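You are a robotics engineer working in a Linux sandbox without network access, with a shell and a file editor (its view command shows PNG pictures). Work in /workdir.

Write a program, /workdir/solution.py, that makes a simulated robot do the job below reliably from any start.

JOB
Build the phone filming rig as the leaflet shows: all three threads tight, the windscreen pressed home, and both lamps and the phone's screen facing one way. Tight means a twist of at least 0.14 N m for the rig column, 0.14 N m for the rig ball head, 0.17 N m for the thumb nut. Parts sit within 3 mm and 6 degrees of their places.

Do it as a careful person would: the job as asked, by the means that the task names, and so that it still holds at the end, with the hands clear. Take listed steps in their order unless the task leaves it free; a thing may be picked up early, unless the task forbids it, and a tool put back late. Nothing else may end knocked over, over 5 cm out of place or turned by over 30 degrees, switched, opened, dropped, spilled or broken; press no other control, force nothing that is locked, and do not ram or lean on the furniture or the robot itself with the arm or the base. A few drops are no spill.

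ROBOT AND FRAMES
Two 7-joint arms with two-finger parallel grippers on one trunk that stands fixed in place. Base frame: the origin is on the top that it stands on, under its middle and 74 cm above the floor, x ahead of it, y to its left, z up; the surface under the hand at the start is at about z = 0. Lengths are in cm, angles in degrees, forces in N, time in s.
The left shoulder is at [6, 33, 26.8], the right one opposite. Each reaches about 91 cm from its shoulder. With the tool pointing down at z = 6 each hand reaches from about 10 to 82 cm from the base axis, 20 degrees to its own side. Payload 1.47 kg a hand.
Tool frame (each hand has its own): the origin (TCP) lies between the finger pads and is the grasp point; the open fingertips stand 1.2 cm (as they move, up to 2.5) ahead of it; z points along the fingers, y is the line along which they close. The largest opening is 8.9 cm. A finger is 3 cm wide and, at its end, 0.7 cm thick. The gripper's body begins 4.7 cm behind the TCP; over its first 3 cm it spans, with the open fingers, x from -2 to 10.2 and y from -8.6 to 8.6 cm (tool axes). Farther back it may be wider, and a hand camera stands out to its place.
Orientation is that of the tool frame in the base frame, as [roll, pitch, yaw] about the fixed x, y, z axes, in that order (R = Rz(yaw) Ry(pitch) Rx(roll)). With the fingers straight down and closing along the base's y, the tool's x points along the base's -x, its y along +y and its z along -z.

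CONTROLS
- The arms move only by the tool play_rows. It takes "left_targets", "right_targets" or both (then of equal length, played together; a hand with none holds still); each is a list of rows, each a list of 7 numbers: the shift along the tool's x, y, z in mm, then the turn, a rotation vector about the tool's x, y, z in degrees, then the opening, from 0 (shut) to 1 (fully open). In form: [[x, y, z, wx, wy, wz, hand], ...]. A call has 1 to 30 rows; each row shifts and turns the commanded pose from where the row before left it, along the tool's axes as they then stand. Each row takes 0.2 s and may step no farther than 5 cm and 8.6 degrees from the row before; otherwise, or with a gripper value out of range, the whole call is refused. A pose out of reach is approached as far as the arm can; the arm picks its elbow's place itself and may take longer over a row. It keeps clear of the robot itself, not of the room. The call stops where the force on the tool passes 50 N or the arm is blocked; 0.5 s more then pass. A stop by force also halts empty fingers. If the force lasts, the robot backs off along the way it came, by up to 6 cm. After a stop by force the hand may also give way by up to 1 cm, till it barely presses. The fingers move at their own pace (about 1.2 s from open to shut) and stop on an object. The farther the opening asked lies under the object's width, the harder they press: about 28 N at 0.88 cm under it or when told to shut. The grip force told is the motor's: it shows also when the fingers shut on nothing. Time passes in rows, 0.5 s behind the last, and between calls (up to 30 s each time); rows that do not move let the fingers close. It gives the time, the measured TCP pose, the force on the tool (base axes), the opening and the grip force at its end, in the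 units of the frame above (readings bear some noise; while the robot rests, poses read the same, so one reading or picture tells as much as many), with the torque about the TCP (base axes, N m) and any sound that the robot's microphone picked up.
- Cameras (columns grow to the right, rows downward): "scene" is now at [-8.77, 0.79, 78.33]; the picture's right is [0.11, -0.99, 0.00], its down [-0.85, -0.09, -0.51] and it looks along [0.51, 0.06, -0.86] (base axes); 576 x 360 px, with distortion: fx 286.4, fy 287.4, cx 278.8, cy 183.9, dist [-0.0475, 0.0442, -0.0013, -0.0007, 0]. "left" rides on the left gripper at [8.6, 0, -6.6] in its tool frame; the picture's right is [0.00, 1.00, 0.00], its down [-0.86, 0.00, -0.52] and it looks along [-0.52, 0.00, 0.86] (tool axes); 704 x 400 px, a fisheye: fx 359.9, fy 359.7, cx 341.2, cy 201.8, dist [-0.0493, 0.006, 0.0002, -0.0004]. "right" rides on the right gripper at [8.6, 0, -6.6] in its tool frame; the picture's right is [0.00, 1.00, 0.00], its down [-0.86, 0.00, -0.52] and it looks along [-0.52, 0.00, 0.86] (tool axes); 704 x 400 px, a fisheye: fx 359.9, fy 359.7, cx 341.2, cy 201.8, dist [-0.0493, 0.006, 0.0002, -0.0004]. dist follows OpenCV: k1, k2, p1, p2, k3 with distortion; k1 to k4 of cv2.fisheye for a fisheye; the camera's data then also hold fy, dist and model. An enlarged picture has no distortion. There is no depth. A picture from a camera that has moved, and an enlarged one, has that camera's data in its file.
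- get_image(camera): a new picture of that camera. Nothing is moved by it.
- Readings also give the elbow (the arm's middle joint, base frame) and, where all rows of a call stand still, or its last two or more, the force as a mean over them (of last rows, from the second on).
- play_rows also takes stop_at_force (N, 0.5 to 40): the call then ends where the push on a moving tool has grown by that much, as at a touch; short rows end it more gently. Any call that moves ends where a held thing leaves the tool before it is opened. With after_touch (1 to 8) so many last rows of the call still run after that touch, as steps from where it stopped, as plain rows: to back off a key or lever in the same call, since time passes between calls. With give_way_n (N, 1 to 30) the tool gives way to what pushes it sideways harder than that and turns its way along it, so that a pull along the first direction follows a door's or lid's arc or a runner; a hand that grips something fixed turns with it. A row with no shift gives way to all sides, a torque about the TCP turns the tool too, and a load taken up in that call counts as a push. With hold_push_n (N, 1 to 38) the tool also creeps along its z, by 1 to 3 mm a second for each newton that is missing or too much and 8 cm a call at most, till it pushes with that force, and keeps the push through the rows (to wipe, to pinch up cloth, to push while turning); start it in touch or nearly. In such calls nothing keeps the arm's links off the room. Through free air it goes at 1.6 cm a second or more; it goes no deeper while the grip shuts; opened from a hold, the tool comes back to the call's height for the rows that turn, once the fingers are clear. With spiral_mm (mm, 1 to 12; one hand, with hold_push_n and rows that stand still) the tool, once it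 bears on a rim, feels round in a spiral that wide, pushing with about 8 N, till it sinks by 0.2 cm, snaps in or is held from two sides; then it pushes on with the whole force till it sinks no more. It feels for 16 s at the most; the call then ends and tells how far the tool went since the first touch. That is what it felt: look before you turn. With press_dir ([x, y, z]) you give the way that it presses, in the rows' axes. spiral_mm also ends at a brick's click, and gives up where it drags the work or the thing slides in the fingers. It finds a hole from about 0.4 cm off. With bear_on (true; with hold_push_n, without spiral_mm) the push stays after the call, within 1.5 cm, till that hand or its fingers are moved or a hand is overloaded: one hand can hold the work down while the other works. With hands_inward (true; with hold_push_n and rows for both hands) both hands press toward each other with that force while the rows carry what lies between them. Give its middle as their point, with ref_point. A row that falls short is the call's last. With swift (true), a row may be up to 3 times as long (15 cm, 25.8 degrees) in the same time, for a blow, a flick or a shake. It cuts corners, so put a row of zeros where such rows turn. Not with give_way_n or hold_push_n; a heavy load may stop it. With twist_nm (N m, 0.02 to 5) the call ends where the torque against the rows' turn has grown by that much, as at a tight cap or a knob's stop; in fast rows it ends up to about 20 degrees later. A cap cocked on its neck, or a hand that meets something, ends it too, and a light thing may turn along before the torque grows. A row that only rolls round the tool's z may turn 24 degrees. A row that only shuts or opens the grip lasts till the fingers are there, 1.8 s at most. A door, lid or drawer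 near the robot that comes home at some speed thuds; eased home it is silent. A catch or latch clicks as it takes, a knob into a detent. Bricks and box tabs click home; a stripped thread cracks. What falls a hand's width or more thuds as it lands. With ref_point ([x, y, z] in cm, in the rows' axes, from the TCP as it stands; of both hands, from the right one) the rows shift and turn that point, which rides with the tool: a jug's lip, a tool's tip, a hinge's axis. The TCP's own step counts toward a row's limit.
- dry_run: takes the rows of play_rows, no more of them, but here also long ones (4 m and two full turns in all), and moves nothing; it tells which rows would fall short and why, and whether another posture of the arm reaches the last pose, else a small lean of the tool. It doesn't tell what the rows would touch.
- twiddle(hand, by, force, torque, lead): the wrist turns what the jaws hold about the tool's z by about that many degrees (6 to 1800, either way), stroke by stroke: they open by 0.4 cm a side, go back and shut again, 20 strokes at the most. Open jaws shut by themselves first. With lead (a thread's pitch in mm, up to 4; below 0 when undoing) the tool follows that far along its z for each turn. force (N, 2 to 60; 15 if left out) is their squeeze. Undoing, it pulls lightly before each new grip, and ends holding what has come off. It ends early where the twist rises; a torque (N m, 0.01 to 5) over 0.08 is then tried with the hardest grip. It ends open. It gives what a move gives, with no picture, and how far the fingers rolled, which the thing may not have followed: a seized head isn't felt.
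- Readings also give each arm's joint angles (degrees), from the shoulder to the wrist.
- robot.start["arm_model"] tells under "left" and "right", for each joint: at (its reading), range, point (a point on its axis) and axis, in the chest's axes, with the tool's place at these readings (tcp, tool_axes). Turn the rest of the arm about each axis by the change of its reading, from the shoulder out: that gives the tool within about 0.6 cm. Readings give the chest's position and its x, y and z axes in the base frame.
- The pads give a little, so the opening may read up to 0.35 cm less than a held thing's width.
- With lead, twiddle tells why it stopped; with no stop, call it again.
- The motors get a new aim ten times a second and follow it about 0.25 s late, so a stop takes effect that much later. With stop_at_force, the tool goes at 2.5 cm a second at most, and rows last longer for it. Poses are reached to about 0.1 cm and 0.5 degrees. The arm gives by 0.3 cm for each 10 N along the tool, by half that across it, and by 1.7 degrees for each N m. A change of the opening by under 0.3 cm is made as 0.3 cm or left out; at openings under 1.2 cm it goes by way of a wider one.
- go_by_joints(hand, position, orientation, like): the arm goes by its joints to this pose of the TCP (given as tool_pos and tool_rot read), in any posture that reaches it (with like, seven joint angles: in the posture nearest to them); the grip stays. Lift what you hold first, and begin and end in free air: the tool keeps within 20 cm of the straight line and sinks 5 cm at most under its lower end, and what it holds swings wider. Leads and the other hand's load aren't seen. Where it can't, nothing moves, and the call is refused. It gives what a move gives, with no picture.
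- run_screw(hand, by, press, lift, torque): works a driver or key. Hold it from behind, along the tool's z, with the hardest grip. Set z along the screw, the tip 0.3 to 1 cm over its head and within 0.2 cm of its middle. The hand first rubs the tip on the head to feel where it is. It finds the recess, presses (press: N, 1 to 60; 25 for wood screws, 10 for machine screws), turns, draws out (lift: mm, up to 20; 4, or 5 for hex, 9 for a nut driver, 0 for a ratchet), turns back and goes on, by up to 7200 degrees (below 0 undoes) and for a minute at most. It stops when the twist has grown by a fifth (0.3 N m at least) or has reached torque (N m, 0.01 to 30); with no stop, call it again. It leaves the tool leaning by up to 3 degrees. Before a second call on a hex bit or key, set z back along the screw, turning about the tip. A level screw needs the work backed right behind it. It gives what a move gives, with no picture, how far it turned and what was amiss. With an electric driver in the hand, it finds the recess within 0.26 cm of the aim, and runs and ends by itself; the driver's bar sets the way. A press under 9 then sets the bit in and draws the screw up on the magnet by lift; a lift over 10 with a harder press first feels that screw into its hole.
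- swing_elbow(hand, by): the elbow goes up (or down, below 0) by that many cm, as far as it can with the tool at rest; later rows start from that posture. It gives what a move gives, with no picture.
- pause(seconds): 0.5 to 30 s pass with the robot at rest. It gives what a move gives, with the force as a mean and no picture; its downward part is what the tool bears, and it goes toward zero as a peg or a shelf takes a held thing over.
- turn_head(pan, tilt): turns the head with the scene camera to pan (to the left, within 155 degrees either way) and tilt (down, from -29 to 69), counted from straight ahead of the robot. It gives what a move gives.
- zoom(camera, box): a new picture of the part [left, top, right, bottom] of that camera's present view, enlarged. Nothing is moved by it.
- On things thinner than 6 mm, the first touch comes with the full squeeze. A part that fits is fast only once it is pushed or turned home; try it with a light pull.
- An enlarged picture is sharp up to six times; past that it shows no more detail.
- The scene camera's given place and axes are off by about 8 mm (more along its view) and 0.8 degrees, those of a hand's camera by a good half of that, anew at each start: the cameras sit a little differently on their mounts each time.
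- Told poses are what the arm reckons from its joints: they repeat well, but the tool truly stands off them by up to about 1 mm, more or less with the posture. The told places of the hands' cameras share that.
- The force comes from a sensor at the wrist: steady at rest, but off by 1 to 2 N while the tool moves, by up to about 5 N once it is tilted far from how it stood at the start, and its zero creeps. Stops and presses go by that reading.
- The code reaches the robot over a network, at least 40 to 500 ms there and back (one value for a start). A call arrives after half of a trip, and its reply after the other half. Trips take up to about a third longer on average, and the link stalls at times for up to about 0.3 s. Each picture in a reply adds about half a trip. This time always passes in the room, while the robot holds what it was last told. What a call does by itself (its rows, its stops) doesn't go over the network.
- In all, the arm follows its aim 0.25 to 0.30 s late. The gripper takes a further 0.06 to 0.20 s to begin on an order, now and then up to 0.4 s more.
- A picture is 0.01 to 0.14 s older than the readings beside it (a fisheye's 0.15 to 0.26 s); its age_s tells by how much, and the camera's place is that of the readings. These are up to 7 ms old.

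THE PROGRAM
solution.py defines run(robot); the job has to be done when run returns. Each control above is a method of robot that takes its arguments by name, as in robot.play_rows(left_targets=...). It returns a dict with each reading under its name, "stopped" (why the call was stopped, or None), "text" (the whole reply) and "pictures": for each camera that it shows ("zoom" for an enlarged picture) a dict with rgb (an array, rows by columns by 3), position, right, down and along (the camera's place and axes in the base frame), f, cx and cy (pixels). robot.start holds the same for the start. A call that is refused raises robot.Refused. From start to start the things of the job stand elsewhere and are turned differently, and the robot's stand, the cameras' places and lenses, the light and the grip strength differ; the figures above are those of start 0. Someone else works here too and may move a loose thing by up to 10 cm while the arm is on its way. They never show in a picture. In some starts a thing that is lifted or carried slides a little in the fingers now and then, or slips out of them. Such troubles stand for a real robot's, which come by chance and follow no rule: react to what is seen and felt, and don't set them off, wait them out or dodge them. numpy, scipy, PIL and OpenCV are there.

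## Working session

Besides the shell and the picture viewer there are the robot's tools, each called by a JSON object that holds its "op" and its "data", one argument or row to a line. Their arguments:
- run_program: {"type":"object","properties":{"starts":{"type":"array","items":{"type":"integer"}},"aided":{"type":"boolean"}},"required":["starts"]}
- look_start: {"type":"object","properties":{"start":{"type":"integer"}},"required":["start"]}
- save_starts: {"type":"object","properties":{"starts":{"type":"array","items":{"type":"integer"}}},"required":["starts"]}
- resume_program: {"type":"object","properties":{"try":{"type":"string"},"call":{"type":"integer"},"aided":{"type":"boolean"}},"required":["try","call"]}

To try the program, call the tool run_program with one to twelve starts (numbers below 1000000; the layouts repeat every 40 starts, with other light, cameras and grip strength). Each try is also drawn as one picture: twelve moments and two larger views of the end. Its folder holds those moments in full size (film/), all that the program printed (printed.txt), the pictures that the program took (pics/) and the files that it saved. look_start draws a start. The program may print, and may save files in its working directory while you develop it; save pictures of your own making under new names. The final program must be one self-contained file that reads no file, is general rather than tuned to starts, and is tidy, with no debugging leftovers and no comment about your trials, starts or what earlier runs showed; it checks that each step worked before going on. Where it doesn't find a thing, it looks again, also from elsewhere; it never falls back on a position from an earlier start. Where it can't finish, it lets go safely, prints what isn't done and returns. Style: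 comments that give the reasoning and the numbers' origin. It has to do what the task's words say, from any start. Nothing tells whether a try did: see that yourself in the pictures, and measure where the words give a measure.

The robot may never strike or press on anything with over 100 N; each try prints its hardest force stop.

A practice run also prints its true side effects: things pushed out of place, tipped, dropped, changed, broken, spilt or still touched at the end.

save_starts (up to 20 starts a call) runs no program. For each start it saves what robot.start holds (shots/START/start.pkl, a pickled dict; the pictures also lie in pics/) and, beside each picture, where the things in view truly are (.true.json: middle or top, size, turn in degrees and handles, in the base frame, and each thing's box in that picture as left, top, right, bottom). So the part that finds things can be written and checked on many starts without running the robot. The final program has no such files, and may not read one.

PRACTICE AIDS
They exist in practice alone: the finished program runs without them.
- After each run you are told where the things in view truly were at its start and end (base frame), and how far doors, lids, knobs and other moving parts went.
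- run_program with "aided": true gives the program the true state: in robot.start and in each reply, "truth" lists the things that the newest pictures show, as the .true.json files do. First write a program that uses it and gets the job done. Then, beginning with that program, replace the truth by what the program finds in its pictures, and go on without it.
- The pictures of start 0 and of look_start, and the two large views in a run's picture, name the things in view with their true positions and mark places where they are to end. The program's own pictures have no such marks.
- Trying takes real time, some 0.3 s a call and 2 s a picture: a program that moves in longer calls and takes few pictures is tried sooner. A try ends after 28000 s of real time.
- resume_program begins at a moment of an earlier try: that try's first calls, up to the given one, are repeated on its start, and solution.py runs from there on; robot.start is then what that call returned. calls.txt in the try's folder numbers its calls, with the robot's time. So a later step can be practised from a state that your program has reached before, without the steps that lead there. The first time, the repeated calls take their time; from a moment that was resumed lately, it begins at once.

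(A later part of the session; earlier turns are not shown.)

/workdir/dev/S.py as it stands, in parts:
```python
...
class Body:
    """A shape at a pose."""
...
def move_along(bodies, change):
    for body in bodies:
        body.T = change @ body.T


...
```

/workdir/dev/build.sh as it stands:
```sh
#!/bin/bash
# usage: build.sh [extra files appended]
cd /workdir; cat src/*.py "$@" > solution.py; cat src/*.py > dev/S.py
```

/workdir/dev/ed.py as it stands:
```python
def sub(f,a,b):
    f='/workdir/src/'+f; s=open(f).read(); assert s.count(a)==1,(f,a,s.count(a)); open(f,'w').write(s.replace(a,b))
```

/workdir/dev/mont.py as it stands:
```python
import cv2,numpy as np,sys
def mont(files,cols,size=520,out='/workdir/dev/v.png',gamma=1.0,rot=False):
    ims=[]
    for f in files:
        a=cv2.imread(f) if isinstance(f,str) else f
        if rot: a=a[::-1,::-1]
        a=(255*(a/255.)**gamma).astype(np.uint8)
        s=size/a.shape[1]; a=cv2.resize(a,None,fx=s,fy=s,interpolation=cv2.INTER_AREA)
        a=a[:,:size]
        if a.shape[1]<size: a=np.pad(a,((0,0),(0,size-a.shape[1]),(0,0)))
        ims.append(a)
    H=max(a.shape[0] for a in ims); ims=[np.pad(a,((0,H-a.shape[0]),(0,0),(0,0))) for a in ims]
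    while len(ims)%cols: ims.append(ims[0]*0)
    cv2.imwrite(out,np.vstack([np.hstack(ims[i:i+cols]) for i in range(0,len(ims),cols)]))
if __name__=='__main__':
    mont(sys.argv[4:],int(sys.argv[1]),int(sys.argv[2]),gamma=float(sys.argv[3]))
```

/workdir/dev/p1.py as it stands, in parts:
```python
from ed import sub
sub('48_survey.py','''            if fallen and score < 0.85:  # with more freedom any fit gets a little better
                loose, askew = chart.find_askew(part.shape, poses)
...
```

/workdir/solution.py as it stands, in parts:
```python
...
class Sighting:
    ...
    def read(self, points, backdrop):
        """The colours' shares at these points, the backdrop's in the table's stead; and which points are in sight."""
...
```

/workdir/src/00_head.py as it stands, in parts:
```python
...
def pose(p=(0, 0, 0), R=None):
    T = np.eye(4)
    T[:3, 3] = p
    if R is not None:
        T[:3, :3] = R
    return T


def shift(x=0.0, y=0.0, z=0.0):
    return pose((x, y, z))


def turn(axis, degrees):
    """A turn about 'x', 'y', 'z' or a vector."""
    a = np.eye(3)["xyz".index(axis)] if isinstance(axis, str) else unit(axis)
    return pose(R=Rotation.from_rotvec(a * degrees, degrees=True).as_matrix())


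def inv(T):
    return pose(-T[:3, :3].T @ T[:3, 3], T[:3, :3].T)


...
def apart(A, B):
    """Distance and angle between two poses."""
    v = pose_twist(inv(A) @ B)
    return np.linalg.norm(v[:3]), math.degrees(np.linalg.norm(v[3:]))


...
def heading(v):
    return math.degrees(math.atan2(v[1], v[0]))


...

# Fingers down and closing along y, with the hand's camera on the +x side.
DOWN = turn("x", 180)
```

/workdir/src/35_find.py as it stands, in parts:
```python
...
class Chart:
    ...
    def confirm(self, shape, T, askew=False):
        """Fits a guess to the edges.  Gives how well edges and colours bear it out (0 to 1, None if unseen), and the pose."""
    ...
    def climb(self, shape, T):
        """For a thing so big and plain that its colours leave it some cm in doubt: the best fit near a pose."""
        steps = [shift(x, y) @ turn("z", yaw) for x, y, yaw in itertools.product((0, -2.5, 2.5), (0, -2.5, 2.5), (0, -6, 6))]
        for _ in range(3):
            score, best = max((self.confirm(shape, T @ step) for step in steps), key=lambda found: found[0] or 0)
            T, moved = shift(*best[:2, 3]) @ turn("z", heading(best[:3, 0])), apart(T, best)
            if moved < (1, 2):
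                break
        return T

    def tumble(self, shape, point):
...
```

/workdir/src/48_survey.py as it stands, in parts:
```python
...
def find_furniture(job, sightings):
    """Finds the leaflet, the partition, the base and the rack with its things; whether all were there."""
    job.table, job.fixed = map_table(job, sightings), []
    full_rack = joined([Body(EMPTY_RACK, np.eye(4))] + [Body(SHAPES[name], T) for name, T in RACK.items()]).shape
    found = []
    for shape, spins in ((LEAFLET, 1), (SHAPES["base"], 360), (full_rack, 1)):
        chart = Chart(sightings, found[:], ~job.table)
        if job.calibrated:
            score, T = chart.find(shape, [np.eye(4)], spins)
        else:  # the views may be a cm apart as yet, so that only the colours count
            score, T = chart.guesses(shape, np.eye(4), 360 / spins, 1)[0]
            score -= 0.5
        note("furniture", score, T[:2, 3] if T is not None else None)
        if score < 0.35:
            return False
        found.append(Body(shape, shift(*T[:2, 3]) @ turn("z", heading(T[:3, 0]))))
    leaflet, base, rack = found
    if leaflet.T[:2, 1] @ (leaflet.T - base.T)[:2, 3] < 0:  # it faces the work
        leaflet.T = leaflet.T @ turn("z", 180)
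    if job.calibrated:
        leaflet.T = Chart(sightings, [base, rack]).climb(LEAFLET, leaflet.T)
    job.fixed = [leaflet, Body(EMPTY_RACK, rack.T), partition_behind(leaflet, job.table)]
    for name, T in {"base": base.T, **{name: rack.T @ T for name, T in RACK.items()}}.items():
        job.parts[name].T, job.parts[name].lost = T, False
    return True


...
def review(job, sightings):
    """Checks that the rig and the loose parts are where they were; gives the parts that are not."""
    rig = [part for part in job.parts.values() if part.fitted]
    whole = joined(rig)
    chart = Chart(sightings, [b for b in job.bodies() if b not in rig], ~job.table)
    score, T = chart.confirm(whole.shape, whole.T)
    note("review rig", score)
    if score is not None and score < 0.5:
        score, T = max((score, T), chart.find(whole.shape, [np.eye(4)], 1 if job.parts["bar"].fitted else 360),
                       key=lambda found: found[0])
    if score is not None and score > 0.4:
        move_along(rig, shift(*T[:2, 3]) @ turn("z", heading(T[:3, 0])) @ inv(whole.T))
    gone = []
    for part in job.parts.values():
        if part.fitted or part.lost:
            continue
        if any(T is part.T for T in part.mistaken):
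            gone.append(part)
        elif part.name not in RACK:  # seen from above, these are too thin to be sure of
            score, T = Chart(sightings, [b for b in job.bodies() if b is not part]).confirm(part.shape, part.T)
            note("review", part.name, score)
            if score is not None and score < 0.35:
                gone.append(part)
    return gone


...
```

```bash
cd /workdir/dev && export OMP_NUM_THREADS=1 OPENBLAS_NUM_THREADS=1 && python3 - <<'E'
from ed import sub
sub('35_find.py','''        """For a thing so big and plain that its colours leave it some cm in doubt: the best fit near a pose."""
        steps = [shift(x, y) @ turn("z", yaw) for x, y, yaw in itertools.product((0, -2.5, 2.5), (0, -2.5, 2.5), (0, -6, 6))]
        for _ in range(3):
            score, best = max((self.confirm(shape, T @ step) for step in steps), key=lambda found: found[0] or 0)
            T, moved = shift(*best[:2, 3]) @ turn("z", heading(best[:3, 0])), apart(T, best)
            if moved < (1, 2):
                break
        return T
''','''        """For a thing so big and plain that its colours leave it some cm in doubt: moves it till its edges fit well."""
        steps = [shift(x, y) @ turn("z", yaw) for x, y, yaw in itertools.product((-2.5, 0, 2.5), (-2.5, 0, 2.5), (-6, 0, 6))]
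        for _ in range(3):
            score, T = self.confirm(shape, T)
            if score and score < 0.65:
                _, T = max((self.confirm(shape, T @ step) for step in steps), key=lambda found: found[0] or 0)
            T = level(T)
        return T
''')
sub('00_head.py','''# Fingers down and closing''','''def level(T):
    """The pose on the table that has this one's place and heading."""
    return shift(*T[:2, 3]) @ turn("z", heading(T[:3, 0]))


# Fingers down and closing''')
sub('48_survey.py','''Body(shape, shift(*T[:2, 3]) @ turn("z", heading(T[:3, 0]))))''','''Body(shape, level(T)))''')
sub('48_survey.py','''move_along(rig, shift(*T[:2, 3]) @ turn("z", heading(T[:3, 0])) @ inv(whole.T))''','''move_along(rig, level(T) @ inv(whole.T))''')
E
grep -n "level\b" ../src/*.py
cd .. && dev/build.sh dev/devlib.py && cd dev && (python3 sv2.py 0 2 > fa.txt & python3 sv2.py 1 2 > fb.txt; wait; cat fa.txt fb.txt | awk '{print $1, $(NF-4), $(NF-2)}' | tr '\n' ';')
```

```text
../src/00_head.py:91:def level(T):
../src/20_fit.py:142:        level = profile.mean(2)
../src/20_fit.py:143:        contrast = self.slope / (level + 25)  # relative, so that it holds in any light
../src/35_find.py:236:            T = level(T)
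../src/45_grips.py:73:    """The grips that a part offers as it lies: jaws about level, and the tool at most 65 degrees from vertical."""
../src/45_grips.py:76:        spins = [turn("z", heading(T[2, :2]))]  # it lies or leans: the one spin that makes its y axis level
../src/48_survey.py:71:        found.append(Body(shape, level(T)))
../src/48_survey.py:144:        move_along(rig, level(T) @ inv(whole.T))
120 0.6/0 8.6/0;131 0.4/0 5.9/3;44 0.3/0 6.5/2;57 0.2/0 5.0/1;202 0.3/0 5.6/1;209 0.4/0 7.5/1;215 0.5/0 1.9/1;240 0.3/0 8.2/0;255 0.3/0 0.4/0;268 0.4/0 9.4/3;283 0.4/0 6.4/0;293 0.4/0 9.0/7;298 0.4/0 11.6/7;300 0.6/0 12.1/3;305 0.5/0 10.8/4;307 0.4/0 7.0/1;126 0.5/0 7.2/0;137 0.4/0 6.1/0;55 0.5/0 3.4/0;62 0.4/0 9.1/3;205 0.5/0 8.1/3;212 0.3/0 9.9/9;216 0.4/0 1.4/0;242 0.3/0 5.5/1;257 0.3/0 6.5/0;271 0.4/0 3.6/0;288 0.2/0 3.0/2;294 0.2/0 6.3/12;299 0.2/0 4.8/0;303 0.5/0 8.4/7;306 0.2/0 7.2/2;309 0.3/0 13.5/2;
```

```bash
cd /workdir && sed -i 's/def level(T)/def on_table(T)/; s/\blevel(T)/on_table(T)/' src/*.py && grep -n "on_table" src/*.py && cp -r src dev/src_bak6 && dev/build.sh dev/devlib.py && python3 -c "import ast;ast.parse(open('solution.py').read())"
```

```text
src/00_head.py:91:def on_table(T):
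src/35_find.py:236:            T = on_table(T)
src/48_survey.py:71:        found.append(Body(shape, on_table(T)))
src/48_survey.py:144:        move_along(rig, on_table(T) @ inv(whole.T))
```

{"op": "run_program", "data": {
  "starts": [328,333,340,343,345,346]
}}

```text
start 328: the program ran to its end; ended at 2036 s after 1328 calls; force stops 0; side effects: none; picture: runs/033_start328/film.png
truly, at the start (base frame, cm): cross bar middle [17.2, 9.5, 1.2], turned 68.0 degrees; video lamp middle [25.7, -11.8, 3.4], turned 171.0 degrees; white lamp filter middle [37.0, -39.0, 4.8], turned -90.0 degrees; video lamp middle [39.6, -16.3, 3.4], turned -10.0 degrees; orange lamp filter middle [41.0, -39.0, 4.8], turned -90.0 degrees; phone cradle middle [42.0, -48.2, 3.5], turned 105.0 degrees; teal phone middle [45.5, -39.0, 8.0], turned -90.0 degrees; rig microphone middle [53.1, -40.3, 3.8], turned -9.0 degrees; rig column middle [47.8, 13.5, 1.2], turned 123.0 degrees; rig ball head middle [33.8, 11.5, 1.9], turned -150.0 degrees; thumb nut middle [32.0, 32.7, 1.1], turned -138.0 degrees; foam windscreen middle [23.8, -20.3, 1.7], turned 12.0 degrees; weighted rig base middle [37.5, -4.5, 1.4], turned -90.0 degrees; leaflet middle [69.8, -8.0, 13.3], turned -88.0 degrees
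truly, at the end (base frame, cm): cross bar middle [37.6, -4.4, 15.3], turned 80.0 degrees; video lamp middle [39.9, 9.9, 18.6], turned -100.0 degrees; white lamp filter middle [38.9, 10.1, 20.5], turned -100.0 degrees; video lamp middle [35.0, -18.7, 18.7], turned -100.0 degrees; orange lamp filter middle [33.9, -18.5, 20.5], turned -100.0 degrees; phone cradle middle [38.7, 1.9, 18.8], turned -100.0 degrees; teal phone middle [38.7, 1.8, 24.9], turned -100.0 degrees; rig microphone middle [36.5, -10.7, 19.1], turned -10.0 degrees; rig column middle [37.5, -4.5, 5.4], turned -51.0 degrees; rig ball head middle [37.9, -4.6, 12.0], turned -15.0 degrees; thumb nut middle [37.5, -4.5, 16.4], turned 175.0 degrees; foam windscreen middle [36.5, -10.7, 22.2], turned 144.0 degrees
Fitting the bar: the bar isn't where it was.
Fitting the white filter: the white filter doesn't go into its seat.
While recovering: the white filter doesn't go into its seat.
The rig is built.

start 333: the program ran to its end; ended at 1359 s after 753 calls; force stops 0; side effects: none; picture: runs/033_start333/film.png
truly, at the start (base frame, cm): cross bar middle [22.3, 16.6, 1.2], turned -96.0 degrees; video lamp middle [20.6, -12.1, 3.4], turned 65.0 degrees; white lamp filter middle [37.0, -39.0, 4.8], turned -90.0 degrees; video lamp middle [37.4, -27.4, 3.4], turned -36.0 degrees; orange lamp filter middle [41.0, -39.0, 4.8], turned -90.0 degrees; phone cradle middle [38.6, -46.6, 3.5], turned -24.0 degrees; teal phone middle [45.5, -39.0, 8.0], turned -90.0 degrees; rig microphone middle [49.2, -22.3, 3.8], turned 127.0 degrees; rig column middle [46.3, 28.0, 1.2], turned 93.0 degrees; rig ball head middle [54.7, 35.3, 1.9], turned 5.0 degrees; thumb nut middle [36.0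, 11.7, 1.1], turned -146.0 degrees; foam windscreen middle [49.6, -12.6, 1.7], turned 85.0 degrees; weighted rig base middle [37.5, -4.5, 1.4], turned -90.0 degrees; leaflet middle [68.4, 2.3, 13.3], turned -83.0 degrees
truly, at the end (base frame, cm): cross bar middle [37.5, -4.5, 15.3], turned -87.0 degrees; video lamp middle [36.6, 10.0, 18.6], turned -87.0 degrees; white lamp filter middle [35.5, 9.9, 20.5], turned -87.0 degrees; video lamp middle [38.2, -18.9, 18.7], turned -87.0 degrees; orange lamp filter middle [37.1, -18.9, 20.5], turned -87.0 degrees; phone cradle middle [37.2, 2.0, 18.8], turned -87.0 degrees; teal phone middle [37.2, 2.0, 24.9], turned -87.0 degrees; rig microphone middle [37.9, -10.8, 19.1], turned 93.0 degrees; rig column middle [37.5, -4.5, 5.4], turned -27.0 degrees; rig ball head middle [37.4, -4.0, 12.0], turned 106.0 degrees; thumb nut middle [37.5, -4.5, 16.4], turned -166.0 degrees; foam windscreen middle [37.9, -10.8, 22.2], turned -12.0 degrees
The rig is built.

start 340: the program ran to its end; ended at 1796 s after 829 calls; force stops 0; side effects: none; picture: runs/033_start340/film.png
truly, at the start (base frame, cm): cross bar middle [18.4, 19.2, 1.2], turned 161.0 degrees; video lamp middle [29.2, -54.3, 3.4], turned -153.0 degrees; white lamp filter middle [37.0, -39.0, 4.8], turned -90.0 degrees; video lamp middle [43.4, -23.6, 3.4], turned 180.0 degrees; orange lamp filter middle [41.0, -39.0, 4.8], turned -90.0 degrees; phone cradle middle [23.2, -29.2, 3.5], turned -89.0 degrees; teal phone middle [45.5, -39.0, 8.0], turned -90.0 degrees; rig microphone middle [23.5, -8.8, 3.8], turned 103.0 degrees; rig column middle [18.6, -15.6, 1.2], turned -40.0 degrees; rig ball head middle [49.7, 14.0, 1.9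], turned -146.0 degrees; thumb nut middle [51.5, 29.2, 1.1], turned 58.0 degrees; foam windscreen middle [55.1, -38.9, 1.7], turned 85.0 degrees; weighted rig base middle [37.5, -4.5, 1.4], turned -90.0 degrees; leaflet middle [67.1, 6.2, 13.3], turned -86.0 degrees
truly, at the end (base frame, cm): cross bar middle [37.6, -4.5, 15.3], turned 83.0 degrees; video lamp middle [35.7, -18.9, 18.7], turned -97.0 degrees; white lamp filter middle [38.0, 10.0, 20.5], turned -96.0 degrees; video lamp middle [39.1, 9.9, 18.6], turned -96.0 degrees; orange lamp filter middle [34.6, -18.7, 20.5], turned -97.0 degrees; phone cradle middle [38.3, 1.9, 18.8], turned -98.0 degrees; teal phone middle [38.4, 1.9, 24.9], turned -98.0 degrees; rig microphone middle [36.8, -10.9, 19.1], turned 83.0 degrees; rig column middle [37.5, -4.5, 5.4], turned 38.0 degrees; rig ball head middle [37.9, -4.6, 12.0], turned -12.0 degrees; thumb nut middle [37.5, -4.5, 16.4], turned 29.0 degrees; foam windscreen middle [36.8, -10.8, 22.2], turned -26.0 degrees
The rig is built.

start 343: the program ran to its end; ended at 1411 s after 830 calls; force stops 0; side effects: none; picture: runs/033_start343/film.png
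truly, at the start (base frame, cm): cross bar middle [18.9, 10.8, 1.2], turned -60.0 degrees; video lamp middle [36.7, -28.5, 3.4], turned 97.0 degrees; white lamp filter middle [37.0, -49.0, 4.8], turned -90.0 degrees; video lamp middle [45.3, -37.2, 3.4], turned -97.0 degrees; orange lamp filter middle [41.0, -49.0, 4.8], turned -90.0 degrees; phone cradle middle [38.7, -63.2, 3.5], turned -83.0 degrees; teal phone middle [45.5, -49.0, 8.0], turned -90.0 degrees; rig microphone middle [40.2, -42.5, 3.8], turned 162.0 degrees; rig column middle [26.3, -26.3, 1.2], turned 109.0 degrees; rig ball head middle [55.4, 23.1, 1.9], turned 9.0 degrees; thumb nut middle [37.0, 12.6, 1.1], turned -89.0 degrees; foam windscreen middle [52.6, -60.9, 1.7], turned -66.0 degrees; weighted rig base middle [37.5, -14.5, 1.4], turned -90.0 degrees; leaflet middle [62.7, -10.1, 13.3], turned -98.0 degrees
truly, at the end (base frame, cm): cross bar middle [37.5, -14.5, 15.3], turned -112.0 degrees; video lamp middle [42.8, -1.0, 18.6], turned -112.0 degrees; white lamp filter middle [41.8, -0.7, 20.5], turned 68.0 degrees; video lamp middle [31.9, -27.9, 18.7], turned -111.0 degrees; orange lamp filter middle [30.9, -27.5, 20.5], turned -111.0 degrees; phone cradle middle [39.9, -8.6, 18.8], turned -112.0 degrees; teal phone middle [39.9, -8.6, 24.9], turned -112.0 degrees; rig microphone middle [35.1, -20.4, 19.1], turned 158.0 degrees; rig column middle [37.5, -14.5, 5.4], turned 24.0 degrees; rig ball head middle [37.4, -14.1, 12.0], turned 104.0 degrees; thumb nut middle [37.5, -14.5, 16.4], turned -149.0 degrees; foam windscreen middle [35.1, -20.4, 22.2], turned 109.0 degrees
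The rig is built.

start 345: the program ran to its end; ended at 2032 s after 854 calls; force stops 0; side effects: none; picture: runs/033_start345/film.png
truly, at the start (base frame, cm): cross bar middle [17.8, 27.9, 1.2], turned 83.0 degrees; video lamp middle [29.2, -47.6, 3.4], turned -123.0 degrees; white lamp filter middle [37.0, -39.0, 4.8], turned -90.0 degrees; video lamp middle [51.0, -41.0, 3.4], turned -157.0 degrees; orange lamp filter middle [41.0, -39.0, 4.8], turned -90.0 degrees; phone cradle middle [49.6, -15.9, 3.5], turned -56.0 degrees; teal phone middle [45.5, -39.0, 8.0], turned -90.0 degrees; rig microphone middle [34.9, 8.8, 3.8], turned 118.0 degrees; rig column middle [20.6, -1.2, 1.2], turned -167.0 degrees; rig ball head middle [24.1, -14.3, 1.9], turned -25.0 degrees; thumb nut middle [34.8, 19.9, 1.1], turned -108.0 degrees; foam windscreen middle [63.6, -24.9, 1.7], turned -3.0 degrees; weighted rig base middle [37.5, -4.5, 1.4], turned -90.0 degrees; leaflet middle [67.8, 5.1, 13.3], turned -85.0 degrees
truly, at the end (base frame, cm): cross bar middle [40.4, 32.9, 1.4], turned 114.0 degrees; video lamp middle [29.2, -47.6, 3.4], turned -123.0 degrees; white lamp filter middle [37.0, -39.0, 4.8], turned -90.0 degrees; video lamp middle [59.7, -39.2, 3.4], turned 1.0 degrees; orange lamp filter middle [41.0, -39.0, 4.8], turned -90.0 degrees; phone cradle middle [49.6, -15.9, 3.5], turned -56.0 degrees; teal phone middle [45.5, -39.0, 8.0], turned -90.0 degrees; rig microphone middle [20.2, -12.9, 3.8], turned 59.0 degrees; rig column middle [37.5, -4.5, 5.4], turned 46.0 degrees; rig ball head middle [37.5, -4.0, 12.0], turned 88.0 degrees; thumb nut middle [34.8, 19.9, 1.1], turned -108.0 degrees; foam windscreen middle [55.6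, -53.0, 2.4], turned -80.0 degrees
Fitting the bar: the lamp 1 slipped.
Fitting the bar: the bar slipped.
Fitting the bar: no hand can bring the bar to its place.
Fitting the bar: no hand can bring the bar to its place.
Fitting the bar: no hand can bring the bar to its place.
Fitting the bar: no hand can bring the bar to its place.
Not done: bar, nut, lamp 1, cradle, microphone, lamp 2, windscreen, white filter, phone, orange filter.

start 346: the program ran to its end; ended at 1765 s after 947 calls; force stops 0; side effects: none; picture: runs/033_start346/film.png
truly, at the start (base frame, cm): cross bar middle [13.3, 6.0, 1.2], turned -96.0 degrees; video lamp middle [33.2, -30.0, 3.4], turned 30.0 degrees; white lamp filter middle [37.0, -39.0, 4.8], turned -90.0 degrees; video lamp middle [32.7, -20.5, 3.4], turned -5.0 degrees; orange lamp filter middle [41.0, -39.0, 4.8], turned -90.0 degrees; phone cradle middle [49.1, -40.2, 3.5], turned 81.0 degrees; teal phone middle [45.5, -39.0, 8.0], turned -90.0 degrees; rig microphone middle [46.2, -20.5, 3.8], turned 87.0 degrees; rig column middle [33.9, 27.2, 1.2], turned 104.0 degrees; rig ball head middle [38.7, 13.3, 1.9], turned 31.0 degrees; thumb nut middle [48.6, 11.8, 1.1], turned -154.0 degrees; foam windscreen middle [49.4, -6.5, 1.7], turned -132.0 degrees; weighted rig base middle [37.5, -4.5, 1.4], turned -90.0 degrees; leaflet middle [66.4, 0.4, 13.3], turned -88.0 degrees
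truly, at the end (base frame, cm): cross bar middle [37.5, -4.4, 15.3], turned -88.0 degrees; video lamp middle [38.0, -18.9, 18.7], turned -87.0 degrees; white lamp filter middle [35.7, 10.1, 20.5], turned -87.0 degrees; video lamp middle [36.8, 10.1, 18.6], turned -87.0 degrees; orange lamp filter middle [36.9, -18.9, 20.5], turned -87.0 degrees; phone cradle middle [37.3, 2.0, 18.8], turned -88.0 degrees; teal phone middle [37.2, 2.0, 24.9], turned -88.0 degrees; rig microphone middle [37.8, -10.8, 19.1], turned 92.0 degrees; rig column middle [37.5, -4.5, 5.4], turned 162.0 degrees; rig ball head middle [37.9, -4.3, 12.0], turned 19.0 degrees; thumb nut middle [37.5, -4.5, 16.4], turned 129.0 degrees; foam windscreen middle [37.8, -10.8, 22.2], turned -4.0 degrees
Fitting the ball head: the ball head isn't where it was.
Fitting the bar: the cradle isn't where it was.
Fitting the bar: the windscreen isn't where it was.
The rig is built.
```

```bash
cd /workdir && grep -n "" runs/033_start345/log.txt | sed -n '/checkpoint bar/,$p' | cut -c1-220 | head -120
```

```text
85:[290 683] checkpoint bar
86:[290 683] SHIFT lamp 1 right 1.23 [ 59.5 -38.5]
87:[296 696] measure lamp 1 1 q0.93 n229 [ 0.15 0.06 0.02 0.03 -0.21 4.35] 0.93
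88:[300 704] measure lamp 1 2 q0.94 n449 [ 0.01 -0.01 0.04 -0.06 0.17 0.25] 0.97
89:[304 710] width 2.73 28.00 [ 0. -0.6 0.1]
90:[306 712] hold lamp 1 q1.00 n111 [-0.04 0.03 0.03 0.99 -0.07 1.52] None 2.73
91:[308 718] stopped: stopped (right hand): the held thing left the tool; the commanded pose is now the measured one
92:[309 720] PRINT Fitting the bar: the lamp 1 slipped.
93:[320 736] review rig None
94:[320 736] review bar None
95:[320 736] review nut None
96:[320 736] review cradle 0.99
97:[320 736] review microphone 0.87
98:[320 736] review lamp 2 1.00
99:[320 736] review windscreen 1.00
100:[320 736] search lamp 1 0.69 [ 65.03 -41.55 1.68] 91.23
101:[320 736] askew 0.71 [ 62.13 -43.27 1.56] [ 0.01 -1. -0.08]
102:[320 736] SHIFT lamp 1 right 2.92 [ 59.5 -39. ]
103:[324 758] measure lamp 1 1 q0.83 n386 [-0.01 0. -0.28 0.31 -0.29 -0.27] 0.83
104:[328 765] measure lamp 1 2 q0.85 n714 [-0. 0.01 -0. -0.2 -0.19 -0.14] 0.86
105:[328 765] way round 0.45 [np.float64(0.08812716789287778)]
106:[332 772] width 5.80 27.40 [0.5 0.3 3.2]
107:[334 774] hold lamp 1 q0.80 n205 [-0.18 -0.02 0.06 -0.33 -0.63 -0.33] None 5.80
108:[340 787] hold lamp 1 q0.78 n201 [-0.26 -0.12 0.41 0.04 2.79 -0.13] 0.17 5.80
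109:[344 797] put down [ 0.03 -0. -0.04] [0. 0. 0.]
110:[348 802] measure lamp 1 1 q0.88 n346 [ 0.11 -0.03 0.06 0.03 0.02 1.04] 0.88
111:[348 802] SHIFT microphone left 0.30 [ 20. -13.]
112:[355 816] measure microphone 1 q1.00 n217 [-0.02 -0.1 0. -0.29 -0. -1.19] 1.00
113:[359 823] measure microphone 2 q1.00 n444 [-0. -0.01 0.05 0.22 0.04 0.15] 1.00
114:[363 830] width 1.88 28.20 [0.7 0.9 0.7]
115:[365 831] hold microphone q1.00 n133 [ 0.02 0.01 -0.1 -0.2 0.37 0.28] None 1.88
116:[370 840] hold microphone q0.99 n130 [ 0.08 0. -0.08 -0.04 -0.06 2.3 ] -0.10 1.88
117:[374 849] put down [ 0.01 -0.01 0.05] [0.7 0.7 0.7]
118:[378 854] measure microphone 1 q0.90 n225 [ 0.02 -0. 0.06 -0.07 -0.24 -1.24] 0.90
119:[378 854] SHIFT windscreen right 3.69 [ 59.98 -29.3 ]
120:[386 876] measure windscreen 1 q0.99 n189 [-0.1 0.09 0.13 -0. -0.11 -0.36] 0.99
121:[392 889] measure windscreen 2 q1.00 n376 [-0. -0.06 -0.09 -0.16 -0.12 -0.02] 1.00
122:[396 895] width 2.00 27.80 [-0.4 0. 1.7]
123:[398 897] hold windscreen q1.00 n73 [ 0.03 0.02 0.03 0.05 -0.18 0.16] None 2.00
124:[404 909] hold windscreen q1.00 n74 [-0.13 0.01 -0.01 0.05 0.36 0.16] -0.00 2.00
125:[408 920] put down [-0.04 -0.04 0.06] [0.1 0. 0.4]
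126:[412 925] measure windscreen 1 q1.00 n187 [ 0.79 0.22 0.07 -0.01 0.08 0.36] 1.00
127:[412 925] SHIFT windscreen right 3.01 [ 55.5 -53. ]
128:[417 937] measure windscreen 1 q1.00 n188 [-0.05 0.01 -0. 0.12 0.33 -0.08] 1.00
129:[422 946] measure windscreen 2 q1.00 n352 [0.02 0.02 0.04 0.04 0.04 0.01] 1.00
130:[426 954] width 2.00 27.90 [0.4 0.4 1.5]
131:[428 955] hold windscreen q1.00 n70 [ 0.08 0.03 -0.05 -0.07 0.36 0.86] None 2.00
132:[435 970] hold windscreen q1.00 n69 [-0.1 0.02 -0.07 -0.03 1.17 0.17] -0.09 2.00
133:[439 979] put down [-0. 0.02 0.19] [0.2 0.3 0.6]
134:[443 984] measure windscreen 1 q1.00 n165 [ 0.02 0.03 0.09 0.01 -0.02 -0.14] 1.00
135:[443 984] SHIFT bar right 5.87 [22.5 9.5]
136:[450 1005] measure bar 1 q0.98 n205 [-0.14 -0.03 0.01 -0.09 -0.21 0.06] 0.98
137:[453 1009] measure bar 2 q0.98 n483 [-0.07 0.02 -0.06 -0.08 -0.12 -0.05] 0.98
138:[457 1016] width 2.80 27.90 [-0.2 -0.1 0.6]
139:[459 1018] hold bar q0.99 n258 [-0.05 0.03 -0.01 -0.23 0.3 0.08] None 2.80
140:[463 1030] stopped: stopped (right hand): the held thing left the tool; the commanded pose is now the measured one
141:[464 1033] PRINT Fitting the bar: the bar slipped.
142:[476 1052] review rig 0.74
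143:[476 1052] review nut 0.95
144:[476 1052] review lamp 1 None
145:[476 1052] review cradle 0.99
146:[476 1052] review microphone 0.87
147:[476 1052] review lamp 2 None
148:[476 1052] review windscreen None
149:[476 1052] search bar 0.81 [44.25 25.57 1.41] 89.63
150:[476 1052] askew 0.89 [44.94 26.41 1.48] [ 0. -1. -0.08]
151:[476 1052] SHIFT bar left 0.02 [43.73 29.58]
152:[483 1084] drag [0.8 0.6 2.8] -0.29
153:[485 1088] dragged [ 1.6 -0.8 2.8] [-0.44 4.09 -0.1 ]
154:[497 1105] review rig 0.72
155:[497 1105] review nut 0.81
156:[497 1105] review lamp 1 None
157:[497 1105] review cradle 0.98
158:[497 1105] review microphone 0.89
159:[497 1105] review lamp 2 None
160:[497 1105] review windscreen None
161:[497 1105] search bar 0.60 [43.83 29.52 1.62] 90.06
162:[497 1105] askew 0.74 [45.19 29.56 1.42] [ 0. -0.98 -0.19]
163:[497 1105] SHIFT bar left 0.07 [41.23 31.11]
164:[504 1139] drag [1.5 0.7 2.6] -0.30
165:[506 1143] dragged [ 1.4 -0.3 3.3] [-3.19 2.44 -0.1 ]
166:[518 1161] review rig 0.70
167:[518 1161] review nut 0.71
168:[518 1161] review lamp 1 None
169:[518 1161] review cradle 0.98
170:[518 1161] review microphone 0.88
171:[518 1161] review lamp 2 None
172:[518 1161] review windscreen None
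173:[518 1161] search bar 0.60 [40.77 31.89 1.64] 90.08
174:[518 1161] askew 0.76 [40.62 33.29 1.56] [ 0. -0.99 -0.12]
175:[518 1161] SHIFT bar left 0.15 [42.72 29.6 ]
176:[525 1196] drag [-0.1 0.7 2.9] -0.39
177:[527 1200] dragged [-0.8 1.5 4.2] [ 2.88 -2.79 -0.1 ]
178:[539 1218] review rig 0.70
179:[539 1218] review nut 0.80
180:[539 1218] review lamp 1 None
181:[539 1218] review cradle 0.98
182:[539 1218] review microphone 0.89
183:[539 1218] review lamp 2 None
184:[539 1218] review windscreen None
185:[539 1218] search bar 0.57 [49.5 23.93 1.4 ] 90.08
186:[539 1218] askew 0.73 [50.13 24.62 1.46] [ 0. -0.98 -0.19]
187:[539 1218] SHIFT bar left 0.06 [44.22 27.62]
188:[546 1253] drag [1.3 0.5 2.3] -0.35
189:[548 1258] dragged [1.8 0.2 2.9] [-5.13 3.88 -0.1 ]
190:[560 1276] review rig 0.71
191:[560 1276] review nut 0.85
192:[560 1276] review lamp 1 None
193:[560 1276] review cradle 0.98
194:[560 1276] review microphone 0.88
195:[560 1276] review lamp 2 None
196:[560 1276] review windscreen None
197:[560 1276] search bar 0.78 [38.33 33.1 1.41] 89.99
198:[560 1276] askew 0.96 [38.91 33.81 1.54] [-0.01 -0.98 -0.22]
199:[560 1276] PRINT Fitting the bar: no hand can bring the bar to its place.
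200:[570 1300] review rig 0.71
201:[570 1300] review bar 0.88
202:[570 1300] review nut 0.95
203:[570 1300] review lamp 1 None
204:[570 1300] review cradle 0.99
```

View /workdir/runs/033_start345/film.png

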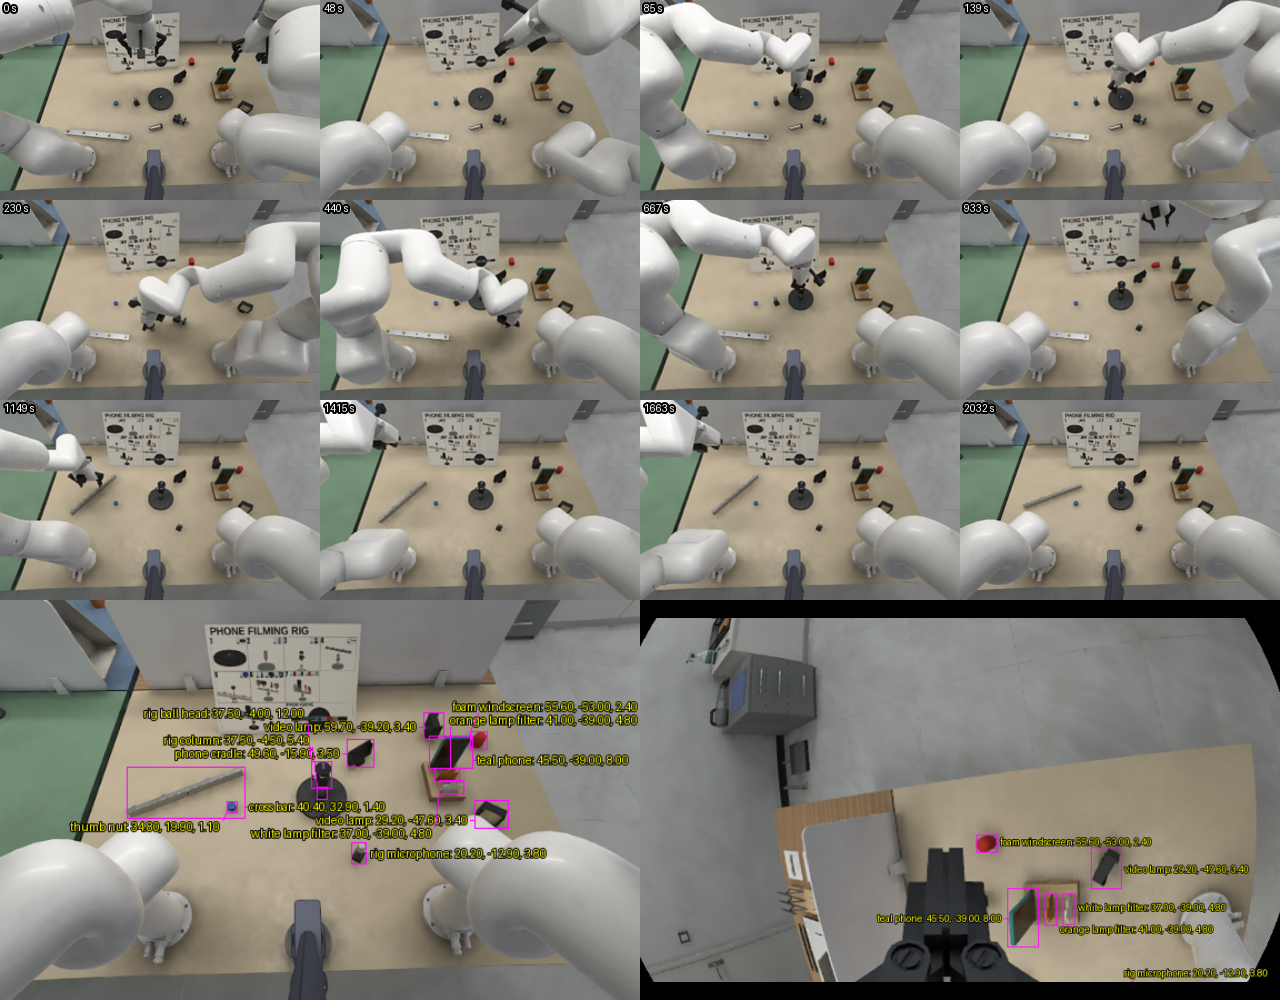

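```bash
cd /workdir && sed -n '/checkpoint white/,/checkpoint phone/p' runs/033_start328/log.txt | cut -c1-200 | head -150
```

```text
[723 1318] checkpoint white filter
[723 1318] FIT white filter right 2.31 0.30 [[ -11. -15. 0. 158. 0. 37. -102.] [ 53. 13. -0. 97. 0. 70. -28.]]
[729 1329] measure white filter 1 q0.93 n134 [-0.07 0.05 0. 0.11 -0.15 -0.77] 0.93
[732 1333] measure white filter 2 q0.92 n247 [ 0.07 -0.04 0.14 -0.24 0.09 0.05] 0.92
[736 1338] width 0.27 25.10 [ 0.2 0.4 -1.2]
[738 1339] hold white filter q0.92 n40 [-0.03 0.01 0.32 0.04 6.68 0.07] None 0.31
[746 1350] measure lamp 1 2 q0.88 n465 [ 0.07 -0.08 0.02 0.06 -0.01 0.09] 0.83
[749 1353] hold white filter q0.99 n86 [-0.31 -0.04 -0.35 -0.27 -1.2 0.82] 0.05 0.31
[754 1361] stop 4.59 [-0.3 -0.7 0.8]
[756 1363] bears 4.47 [-0.3 -0.9 2.4] [-0.17, 0.02, -0.01]
[759 1367] stop 4.59 [ 0. -0.7 1.3]
[761 1369] bears 4.47 [-0.6 -1.4 3.5] [-0.18, 0.02, -0.02]
[764 1373] stop 4.51 [-0.1 -1. 1.4]
[766 1375] bears 4.39 [-0.3 -1.1 2.3] [-0.17, 0.01, -0.01]
[769 1380] stop 4.48 [ 0.3 -0.5 1.4]
[771 1382] bears 4.36 [-0.6 -1.2 4.1] [-0.24, 0.03, -0.01]
[774 1386] stop 4.31 [ 0.2 -0.1 0.6]
[776 1388] bears 4.19 [0.2 0.3 2.6] [0.07, 0.01, -0.01]
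[776 1388] down white filter 4.19
[779 1390] hold white filter q0.98 n83 [-0.01 0.02 -0.03 -0.05 -0.26 -0.48] 0.05 0.31
[784 1397] stop 5.14 [-0.1 -0.3 0.6]
[786 1399] bears 5.02 [-0.4 0. 1.9] [0.06, -0.04, 0.0]
[789 1404] stop 5.11 [-0.1 -0.2 1.1]
[791 1406] bears 4.99 [-0.1 0.1 2.9] [0.08, 0.04, 0.0]
[791 1406] down white filter 4.99
[794 1408] hold white filter q1.00 n84 [-0.02 0.02 0.14 0.14 -0.64 -0.19] 0.05 0.31
[799 1416] stop 4.61 [ 0.3 -0.1 1.1]
[801 1418] bears 4.49 [ 0.3 -0.4 2.5] [-0.13, 0.06, -0.01]
[801 1418] down white filter 4.49
[804 1421] hold white filter q1.00 n83 [-0. -0. 0.02 -0.11 -0.3 0.07] 0.05 0.31
[809 1428] stop 4.67 [-0.1 -0.2 0.9]
[811 1430] bears 4.55 [-0.2 -0.5 2.4] [-0.13, 0.1, -0.02]
[811 1430] down white filter 4.55
[814 1433] hold white filter q0.99 n82 [ 0.02 -0. -0.09 0.04 0.19 -0.08] 0.05 0.31
[819 1440] stop 4.78 [0. 0.1 1. ]
[821 1442] bears 4.66 [-0.1 -0.3 2.5] [-0.17, 0.07, -0.01]
[821 1442] down white filter 4.66
[824 1445] hold white filter q1.00 n83 [ 0.02 -0.02 -0.09 -0.13 0.15 0.29] 0.05 0.31
[829 1451] stop 4.95 [-0.3 0.4 1.4]
[831 1453] bears 4.83 [-0.4 0.1 2.8] [-0.18, 0.07, -0.02]
[831 1453] down white filter 4.83
[834 1455] hold white filter q1.00 n81 [-0.02 0.02 0.1 0.17 -0.59 -0.33] 0.05 0.31
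[839 1462] stop 4.85 [ 0. -0.5 1.4]
[841 1464] bears 4.73 [-0.4 -1.1 3. ] [-0.21, 0.05, -0.02]
[844 1468] stop 4.86 [-0.2 -0.4 1.1]
[846 1470] bears 4.74 [-0.3 -0.2 2.9] [-0.16, 0.04, -0.01]
[846 1470] down white filter 4.74
[849 1472] hold white filter q0.98 n81 [-0.01 -0.01 -0.04 -0.1 0.05 0.07] 0.05 0.31
[854 1479] stop 4.93 [0. 0. 0.6]
[856 1481] bears 4.81 [-1. -0.2 2.3] [-0.09, 0.12, -0.01]
[859 1485] stop 4.90 [-0.3 -0.3 0.9]
[861 1487] bears 4.78 [-1. -0.3 2.9] [-0.12, 0.11, -0.01]
[864 1491] stop 4.91 [-0.2 -0.3 1. ]
[866 1493] bears 4.79 [-0.3 -0.5 2.2] [-0.13, 0.06, -0.01]
[866 1493] down white filter 4.79
[869 1495] hold white filter q1.00 n81 [ 0. 0. -0.05 0.08 -0.04 -0.09] 0.05 0.31
[874 1501] stop 5.05 [ 0.1 -0.3 1.1]
[876 1503] bears 4.93 [ 0. -0.5 2.5] [-0.09, 0.05, -0.01]
[876 1503] down white filter 4.93
[879 1506] hold white filter q1.00 n80 [ 0.01 -0. -0.05 -0.08 0.06 0.01] 0.05 0.31
[879 1506] PRINT Fitting the white filter: the white filter doesn't go into its seat.
[884 1514] hold white filter q0.94 n78 [-0.02 -0.01 0.03 -0.06 -0.14 0.07] 0.05 0.31
[888 1519] stop 1.42 [ 0.2 -1.4 -2.6]
[890 1521] bears 1.30 [-0.2 -0.9 -0.3] [-0.08, 0.06, -0.01]
[893 1524] stop 1.42 [ 0.3 -1.2 -2.5]
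[895 1526] bears 1.30 [-0.2 -0.8 -0.1] [-0.1, -0.03, -0.01]
[898 1529] stop 1.42 [ 0. -1.6 -3.1]
[900 1531] bears 1.30 [ 0.9 -1.3 -0.3] [-0.06, -0.08, 0.0]
[904 1535] stop 1.41 [ 0.2 -1.6 -1.9]
[906 1537] bears 1.29 [ 0. -1.3 0. ] [-0.04, 0.02, -0.01]
[909 1540] stop 1.43 [-0.3 -1.4 -2.3]
[911 1542] bears 1.31 [ 1. -1.2 -0.2] [-0.06, -0.05, 0.02]
[914 1545] stop 1.43 [ 0. -1.7 -2.4]
[916 1547] bears 1.31 [-0.2 -1.2 -0.2] [-0.05, 0.01, -0.01]
[917 1548] down white filter 1.36
[920 1550] hold white filter q0.97 n78 [-0.04 -0. 0.06 -0. -0.2 0.07] 0.05 0.31
[924 1555] stop 1.42 [ 0. 0.2 -1.8]
[926 1557] bears 1.30 [-0.6 0.7 0.4] [-0.09, 0.09, -0.01]
[929 1560] stop 1.42 [-0.5 0.3 -1.6]
[931 1562] bears 1.30 [-0.8 0.6 0.3] [-0.1, 0.12, -0.01]
[935 1566] stop 1.42 [-0.5 0.1 -1.4]
[937 1568] bears 1.30 [-0.2 0.3 0.9] [-0.14, 0.06, -0.01]
[939 1570] stop 1.38 [ 0. 0.2 -1.8]
[941 1572] bears 1.26 [-0.4 0.7 0.5] [-0.08, 0.06, -0.01]
[944 1575] stop 1.38 [ 0.2 0.3 -2.1]
[946 1577] bears 1.26 [-0.4 0.6 0.3] [-0.05, 0.06, -0.02]
[949 1580] stop 1.39 [ 0.3 0.1 -1.8]
[951 1582] bears 1.27 [-0.2 0.3 0.4] [-0.04, 0.07, -0.02]
[951 1582] down white filter 1.27
[954 1584] hold white filter q0.99 n79 [-0.01 0.01 -0. 0. -0.19 -0.24] 0.05 0.31
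[958 1589] stop 1.44 [ 0. -0.5 -3. ]
[960 1591] bears 1.32 [-0.4 -0.2 -0.7] [-0.07, 0.03, -0.01]
[962 1593] stop 1.44 [-0.1 -0.7 -3. ]
[964 1595] bears 1.32 [-0.6 -0.3 -0.7] [-0.07, 0.06, -0.01]
[966 1597] stop 1.43 [ 0. -1.1 -2.9]
[968 1599] bears 1.31 [-0.4 -0.6 -0.6] [-0.02, 0.07, -0.01]
[971 1602] stop 1.43 [ 0.2 -0.4 -2.7]
[973 1604] bears 1.31 [-0.4 0. -0.3] [-0.09, 0.02, -0.01]
[975 1606] stop 1.43 [ 0.4 -0.9 -3.1]
[977 1608] bears 1.31 [-0.2 -0.4 -0.7] [-0.05, 0.04, -0.02]
[979 1610] stop 1.42 [-0.1 -0.2 -3.1]
[981 1612] bears 1.30 [-0.1 -0.1 -0.8] [-0.09, 0.07, -0.01]
[981 1612] down white filter 1.30
[984 1615] hold white filter q0.97 n77 [-0.03 0. 0.01 -0.15 -0.08 0.03] 0.05 0.31
[988 1619] stop 1.45 [-0.1 -0.1 -0.8]
[990 1621] bears 1.33 [-0.4 0.3 1.6] [-0.07, 0.1, -0.02]
[992 1623] stop 1.45 [-0.2 -0.3 -0.6]
[994 1625] bears 1.33 [-0.5 0.2 1.6] [-0.05, 0.09, -0.02]
[996 1628] stop 1.45 [-0.2 -0.2 -0.5]
[998 1629] bears 1.33 [ 0.6 -0.1 1.5] [-0.02, -0.01, 0.01]
[1000 1632] stop 1.43 [-0.4 -0.2 -0.8]
[1002 1634] bears 1.31 [-0.6 0.3 1.5] [-0.06, 0.07, -0.02]
[1004 1636] stop 1.44 [-0.3 -0.5 -0.7]
[1006 1638] bears 1.32 [-0.6 0. 1.5] [-0.02, 0.08, -0.03]
[1008 1640] stop 1.44 [-0.1 -0.6 -0.7]
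[1010 1642] bears 1.32 [-0.5 -0.1 1.5] [-0.02, 0.12, -0.02]
[1010 1642] down white filter 1.32
[1013 1644] hold white filter q0.97 n76 [-0.05 0. 0.05 0.05 -0.15 -0.01] 0.05 0.31
[1017 1649] stop 1.42 [-0.1 0.3 -0.8]
[1019 1651] bears 1.30 [-0.8 0.8 1.2] [-0.04, 0.13, -0.02]
[1022 1654] stop 1.44 [ 0.1 0.5 -1.1]
[1024 1656] bears 1.32 [-0.3 0.8 1.3] [-0.05, 0.12, -0.02]
[1027 1659] stop 1.42 [-0.2 0.5 -0.7]
[1029 1661] bears 1.30 [-0.7 1. 1.6] [-0.07, 0.06, -0.02]
[1033 1665] stop 1.42 [-0.5 0.4 -0.5]
[1035 1667] bears 1.30 [-0.8 0.9 1.8] [-0.08, 0.05, -0.01]
[1038 1670] stop 1.41 [-0.3 0.4 -0.6]
[1040 1672] bears 1.29 [-0.2 0.9 1.4] [-0.07, 0.09, -0.02]
[1044 1676] stop 1.41 [-0.2 0.4 -0.8]
[1046 1678] bears 1.29 [0.2 0.8 1.9] [-0.08, 0.05, -0.01]
[1047 1679] down white filter 1.34
[1050 1681] hold white filter q0.99 n77 [-0.03 0. 0.04 -0.06 -0.25 -0.02] 0.05 0.31
[1054 1686] stop 1.44 [ 1.1 -1.9 -1.6]
[1056 1688] bears 1.32 [-0.1 -1.4 1. ] [-0.03, 0.22, 0.03]
[1059 1691] stop 1.44 [ 1.1 -1.8 -1.3]
[1061 1693] bears 1.32 [-0.3 -1.3 0.9] [-0.04, 0.28, 0.02]
[1064 1696] stop 1.44 [ 1.4 -2. -1.5]
[1066 1698] bears 1.32 [ 0.7 -0.2 1. ] [0.1, 0.18, -0.01]
[1069 1701] stop 1.44 [ 0.7 -2. -1.2]
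[1071 1703] bears 1.32 [0.4 0.1 1.1] [0.06, 0.19, -0.02]
[1073 1705] stop 1.39 [ 1.1 -1.8 -1.2]
[1075 1707] bears 1.27 [-0.4 -1.2 1.2] [-0.03, 0.26, -0.01]
[1078 1710] stop 1.39 [ 0.5 -1.8 -1.7]
[1080 1712] bears 1.27 [-0.7 0.2 1.4] [0.11, 0.23, -0.02]
[1081 1713] down white filter 1.32
[1084 1715] hold white filter q0.97 n76 [-0.02 0. 0.01 0.35 -0.16 -0.02] 0.05 0.31
[1088 1720] stop 1.78 [ 0.3 2.9 -8.3]
[1090 1722] bears 1.66 [ 0.8 3. -7.8] [0.0, 0.01, -0.02]
[1093 1725] stop 1.43 [ 0.3 2.9 -8. ]
[1095 1727] bears 1.31 [-0.1 3.4 -5.5] [-0.04, 0.08, -0.01]
```

```bash
cd /workdir && sed -n '/checkpoint white/,/checkpoint phone/p' runs/033_start328/log.txt | cut -c1-200 | tail -n +185; ls runs/033_start328/p07*.pkl runs/033_start328/p08*.pkl runs/033_start328/p1[12]*.pkl | xargs -n1 basename | tr '\n' ' '; cd dev; export OMP_NUM_THREADS=1; python3 pv.py 033_start328 4 480 729 732 738 743 746 749 779 794
```

```text
[1181 1820] stop 1.49 [ 1.1 -0.2 -2.7]
[1183 1822] bears 1.37 [-0.1 0.3 0.1] [-0.08, -0.03, -0.02]
[1183 1822] down white filter 1.37
[1186 1825] hold white filter q0.96 n78 [-0.02 0. -0.01 -0.2 -0.08 0.08] 0.05 0.31
[1186 1825] PRINT While recovering: the white filter doesn't go into its seat.
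[1204 1854] review rig 0.87
[1204 1854] search white filter 0.91 [ 48.59 -21.34 0.02] 0.08
[1214 1867] review rig 0.88
[1214 1867] FIT white filter right 1.80 0.30 [[ 15. 9. 0. 134. -0. 37. -75.] [ 53. 13. -0. 97. 0. 70. -28.]]
[1218 1874] measure white filter 1 q0.90 n208 [-0.05 -0.07 0.1 -0.13 0.21 0.03] 0.90
[1221 1878] measure white filter 2 q0.91 n383 [ 0.02 -0. 0.04 0.03 -0.02 -0.07] 0.92
[1225 1883] width 0.27 25.40 [ 0.1 -0.1 -0.6]
[1227 1884] hold white filter q0.97 n93 [ 0.04 0.01 0.01 -0.22 -0.03 0.12] None 0.31
[1235 1894] measure lamp 1 2 q0.86 n478 [ 0.04 -0.11 -0.02 0.07 0.06 -0.91] 0.83
[1239 1897] hold white filter q1.00 n95 [ 0.06 0. -0.13 0.05 0.16 0.06] -0.02 0.31
[1247 1917] stop 0.14 [0.1 0. 1.3]
[1247 1917] down white filter 0.14
[1251 1921] measure white filter 1 q1.00 n98 [ 0.04 0.05 0.11 0.1 -0.15 0.25] 1.00
[1251 1921] checkpoint phone
p0702.pkl p0705.pkl p0723.pkl p0729.pkl p0732.pkl p0738.pkl p0743.pkl p0746.pkl p0749.pkl p0779.pkl p0794.pkl p0804.pkl p0814.pkl p0824.pkl p0834.pkl p0849.pkl p0869.pkl p0879.pkl p0884.pkl p1120.pkl p1155.pkl p1186.pkl p1198.pkl p1201.pkl p1204.pkl p1208.pkl p1211.pkl p1214.pkl p1218.pkl p1221.pkl p1227.pkl p1231.pkl p1235.pkl p1239.pkl p1251.pkl p1256.pkl p1259.pkl p1265.pkl p1269.pkl p1272.pkl p1275.pkl p1289.pkl p1294.pkl p1297.pkl 
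```

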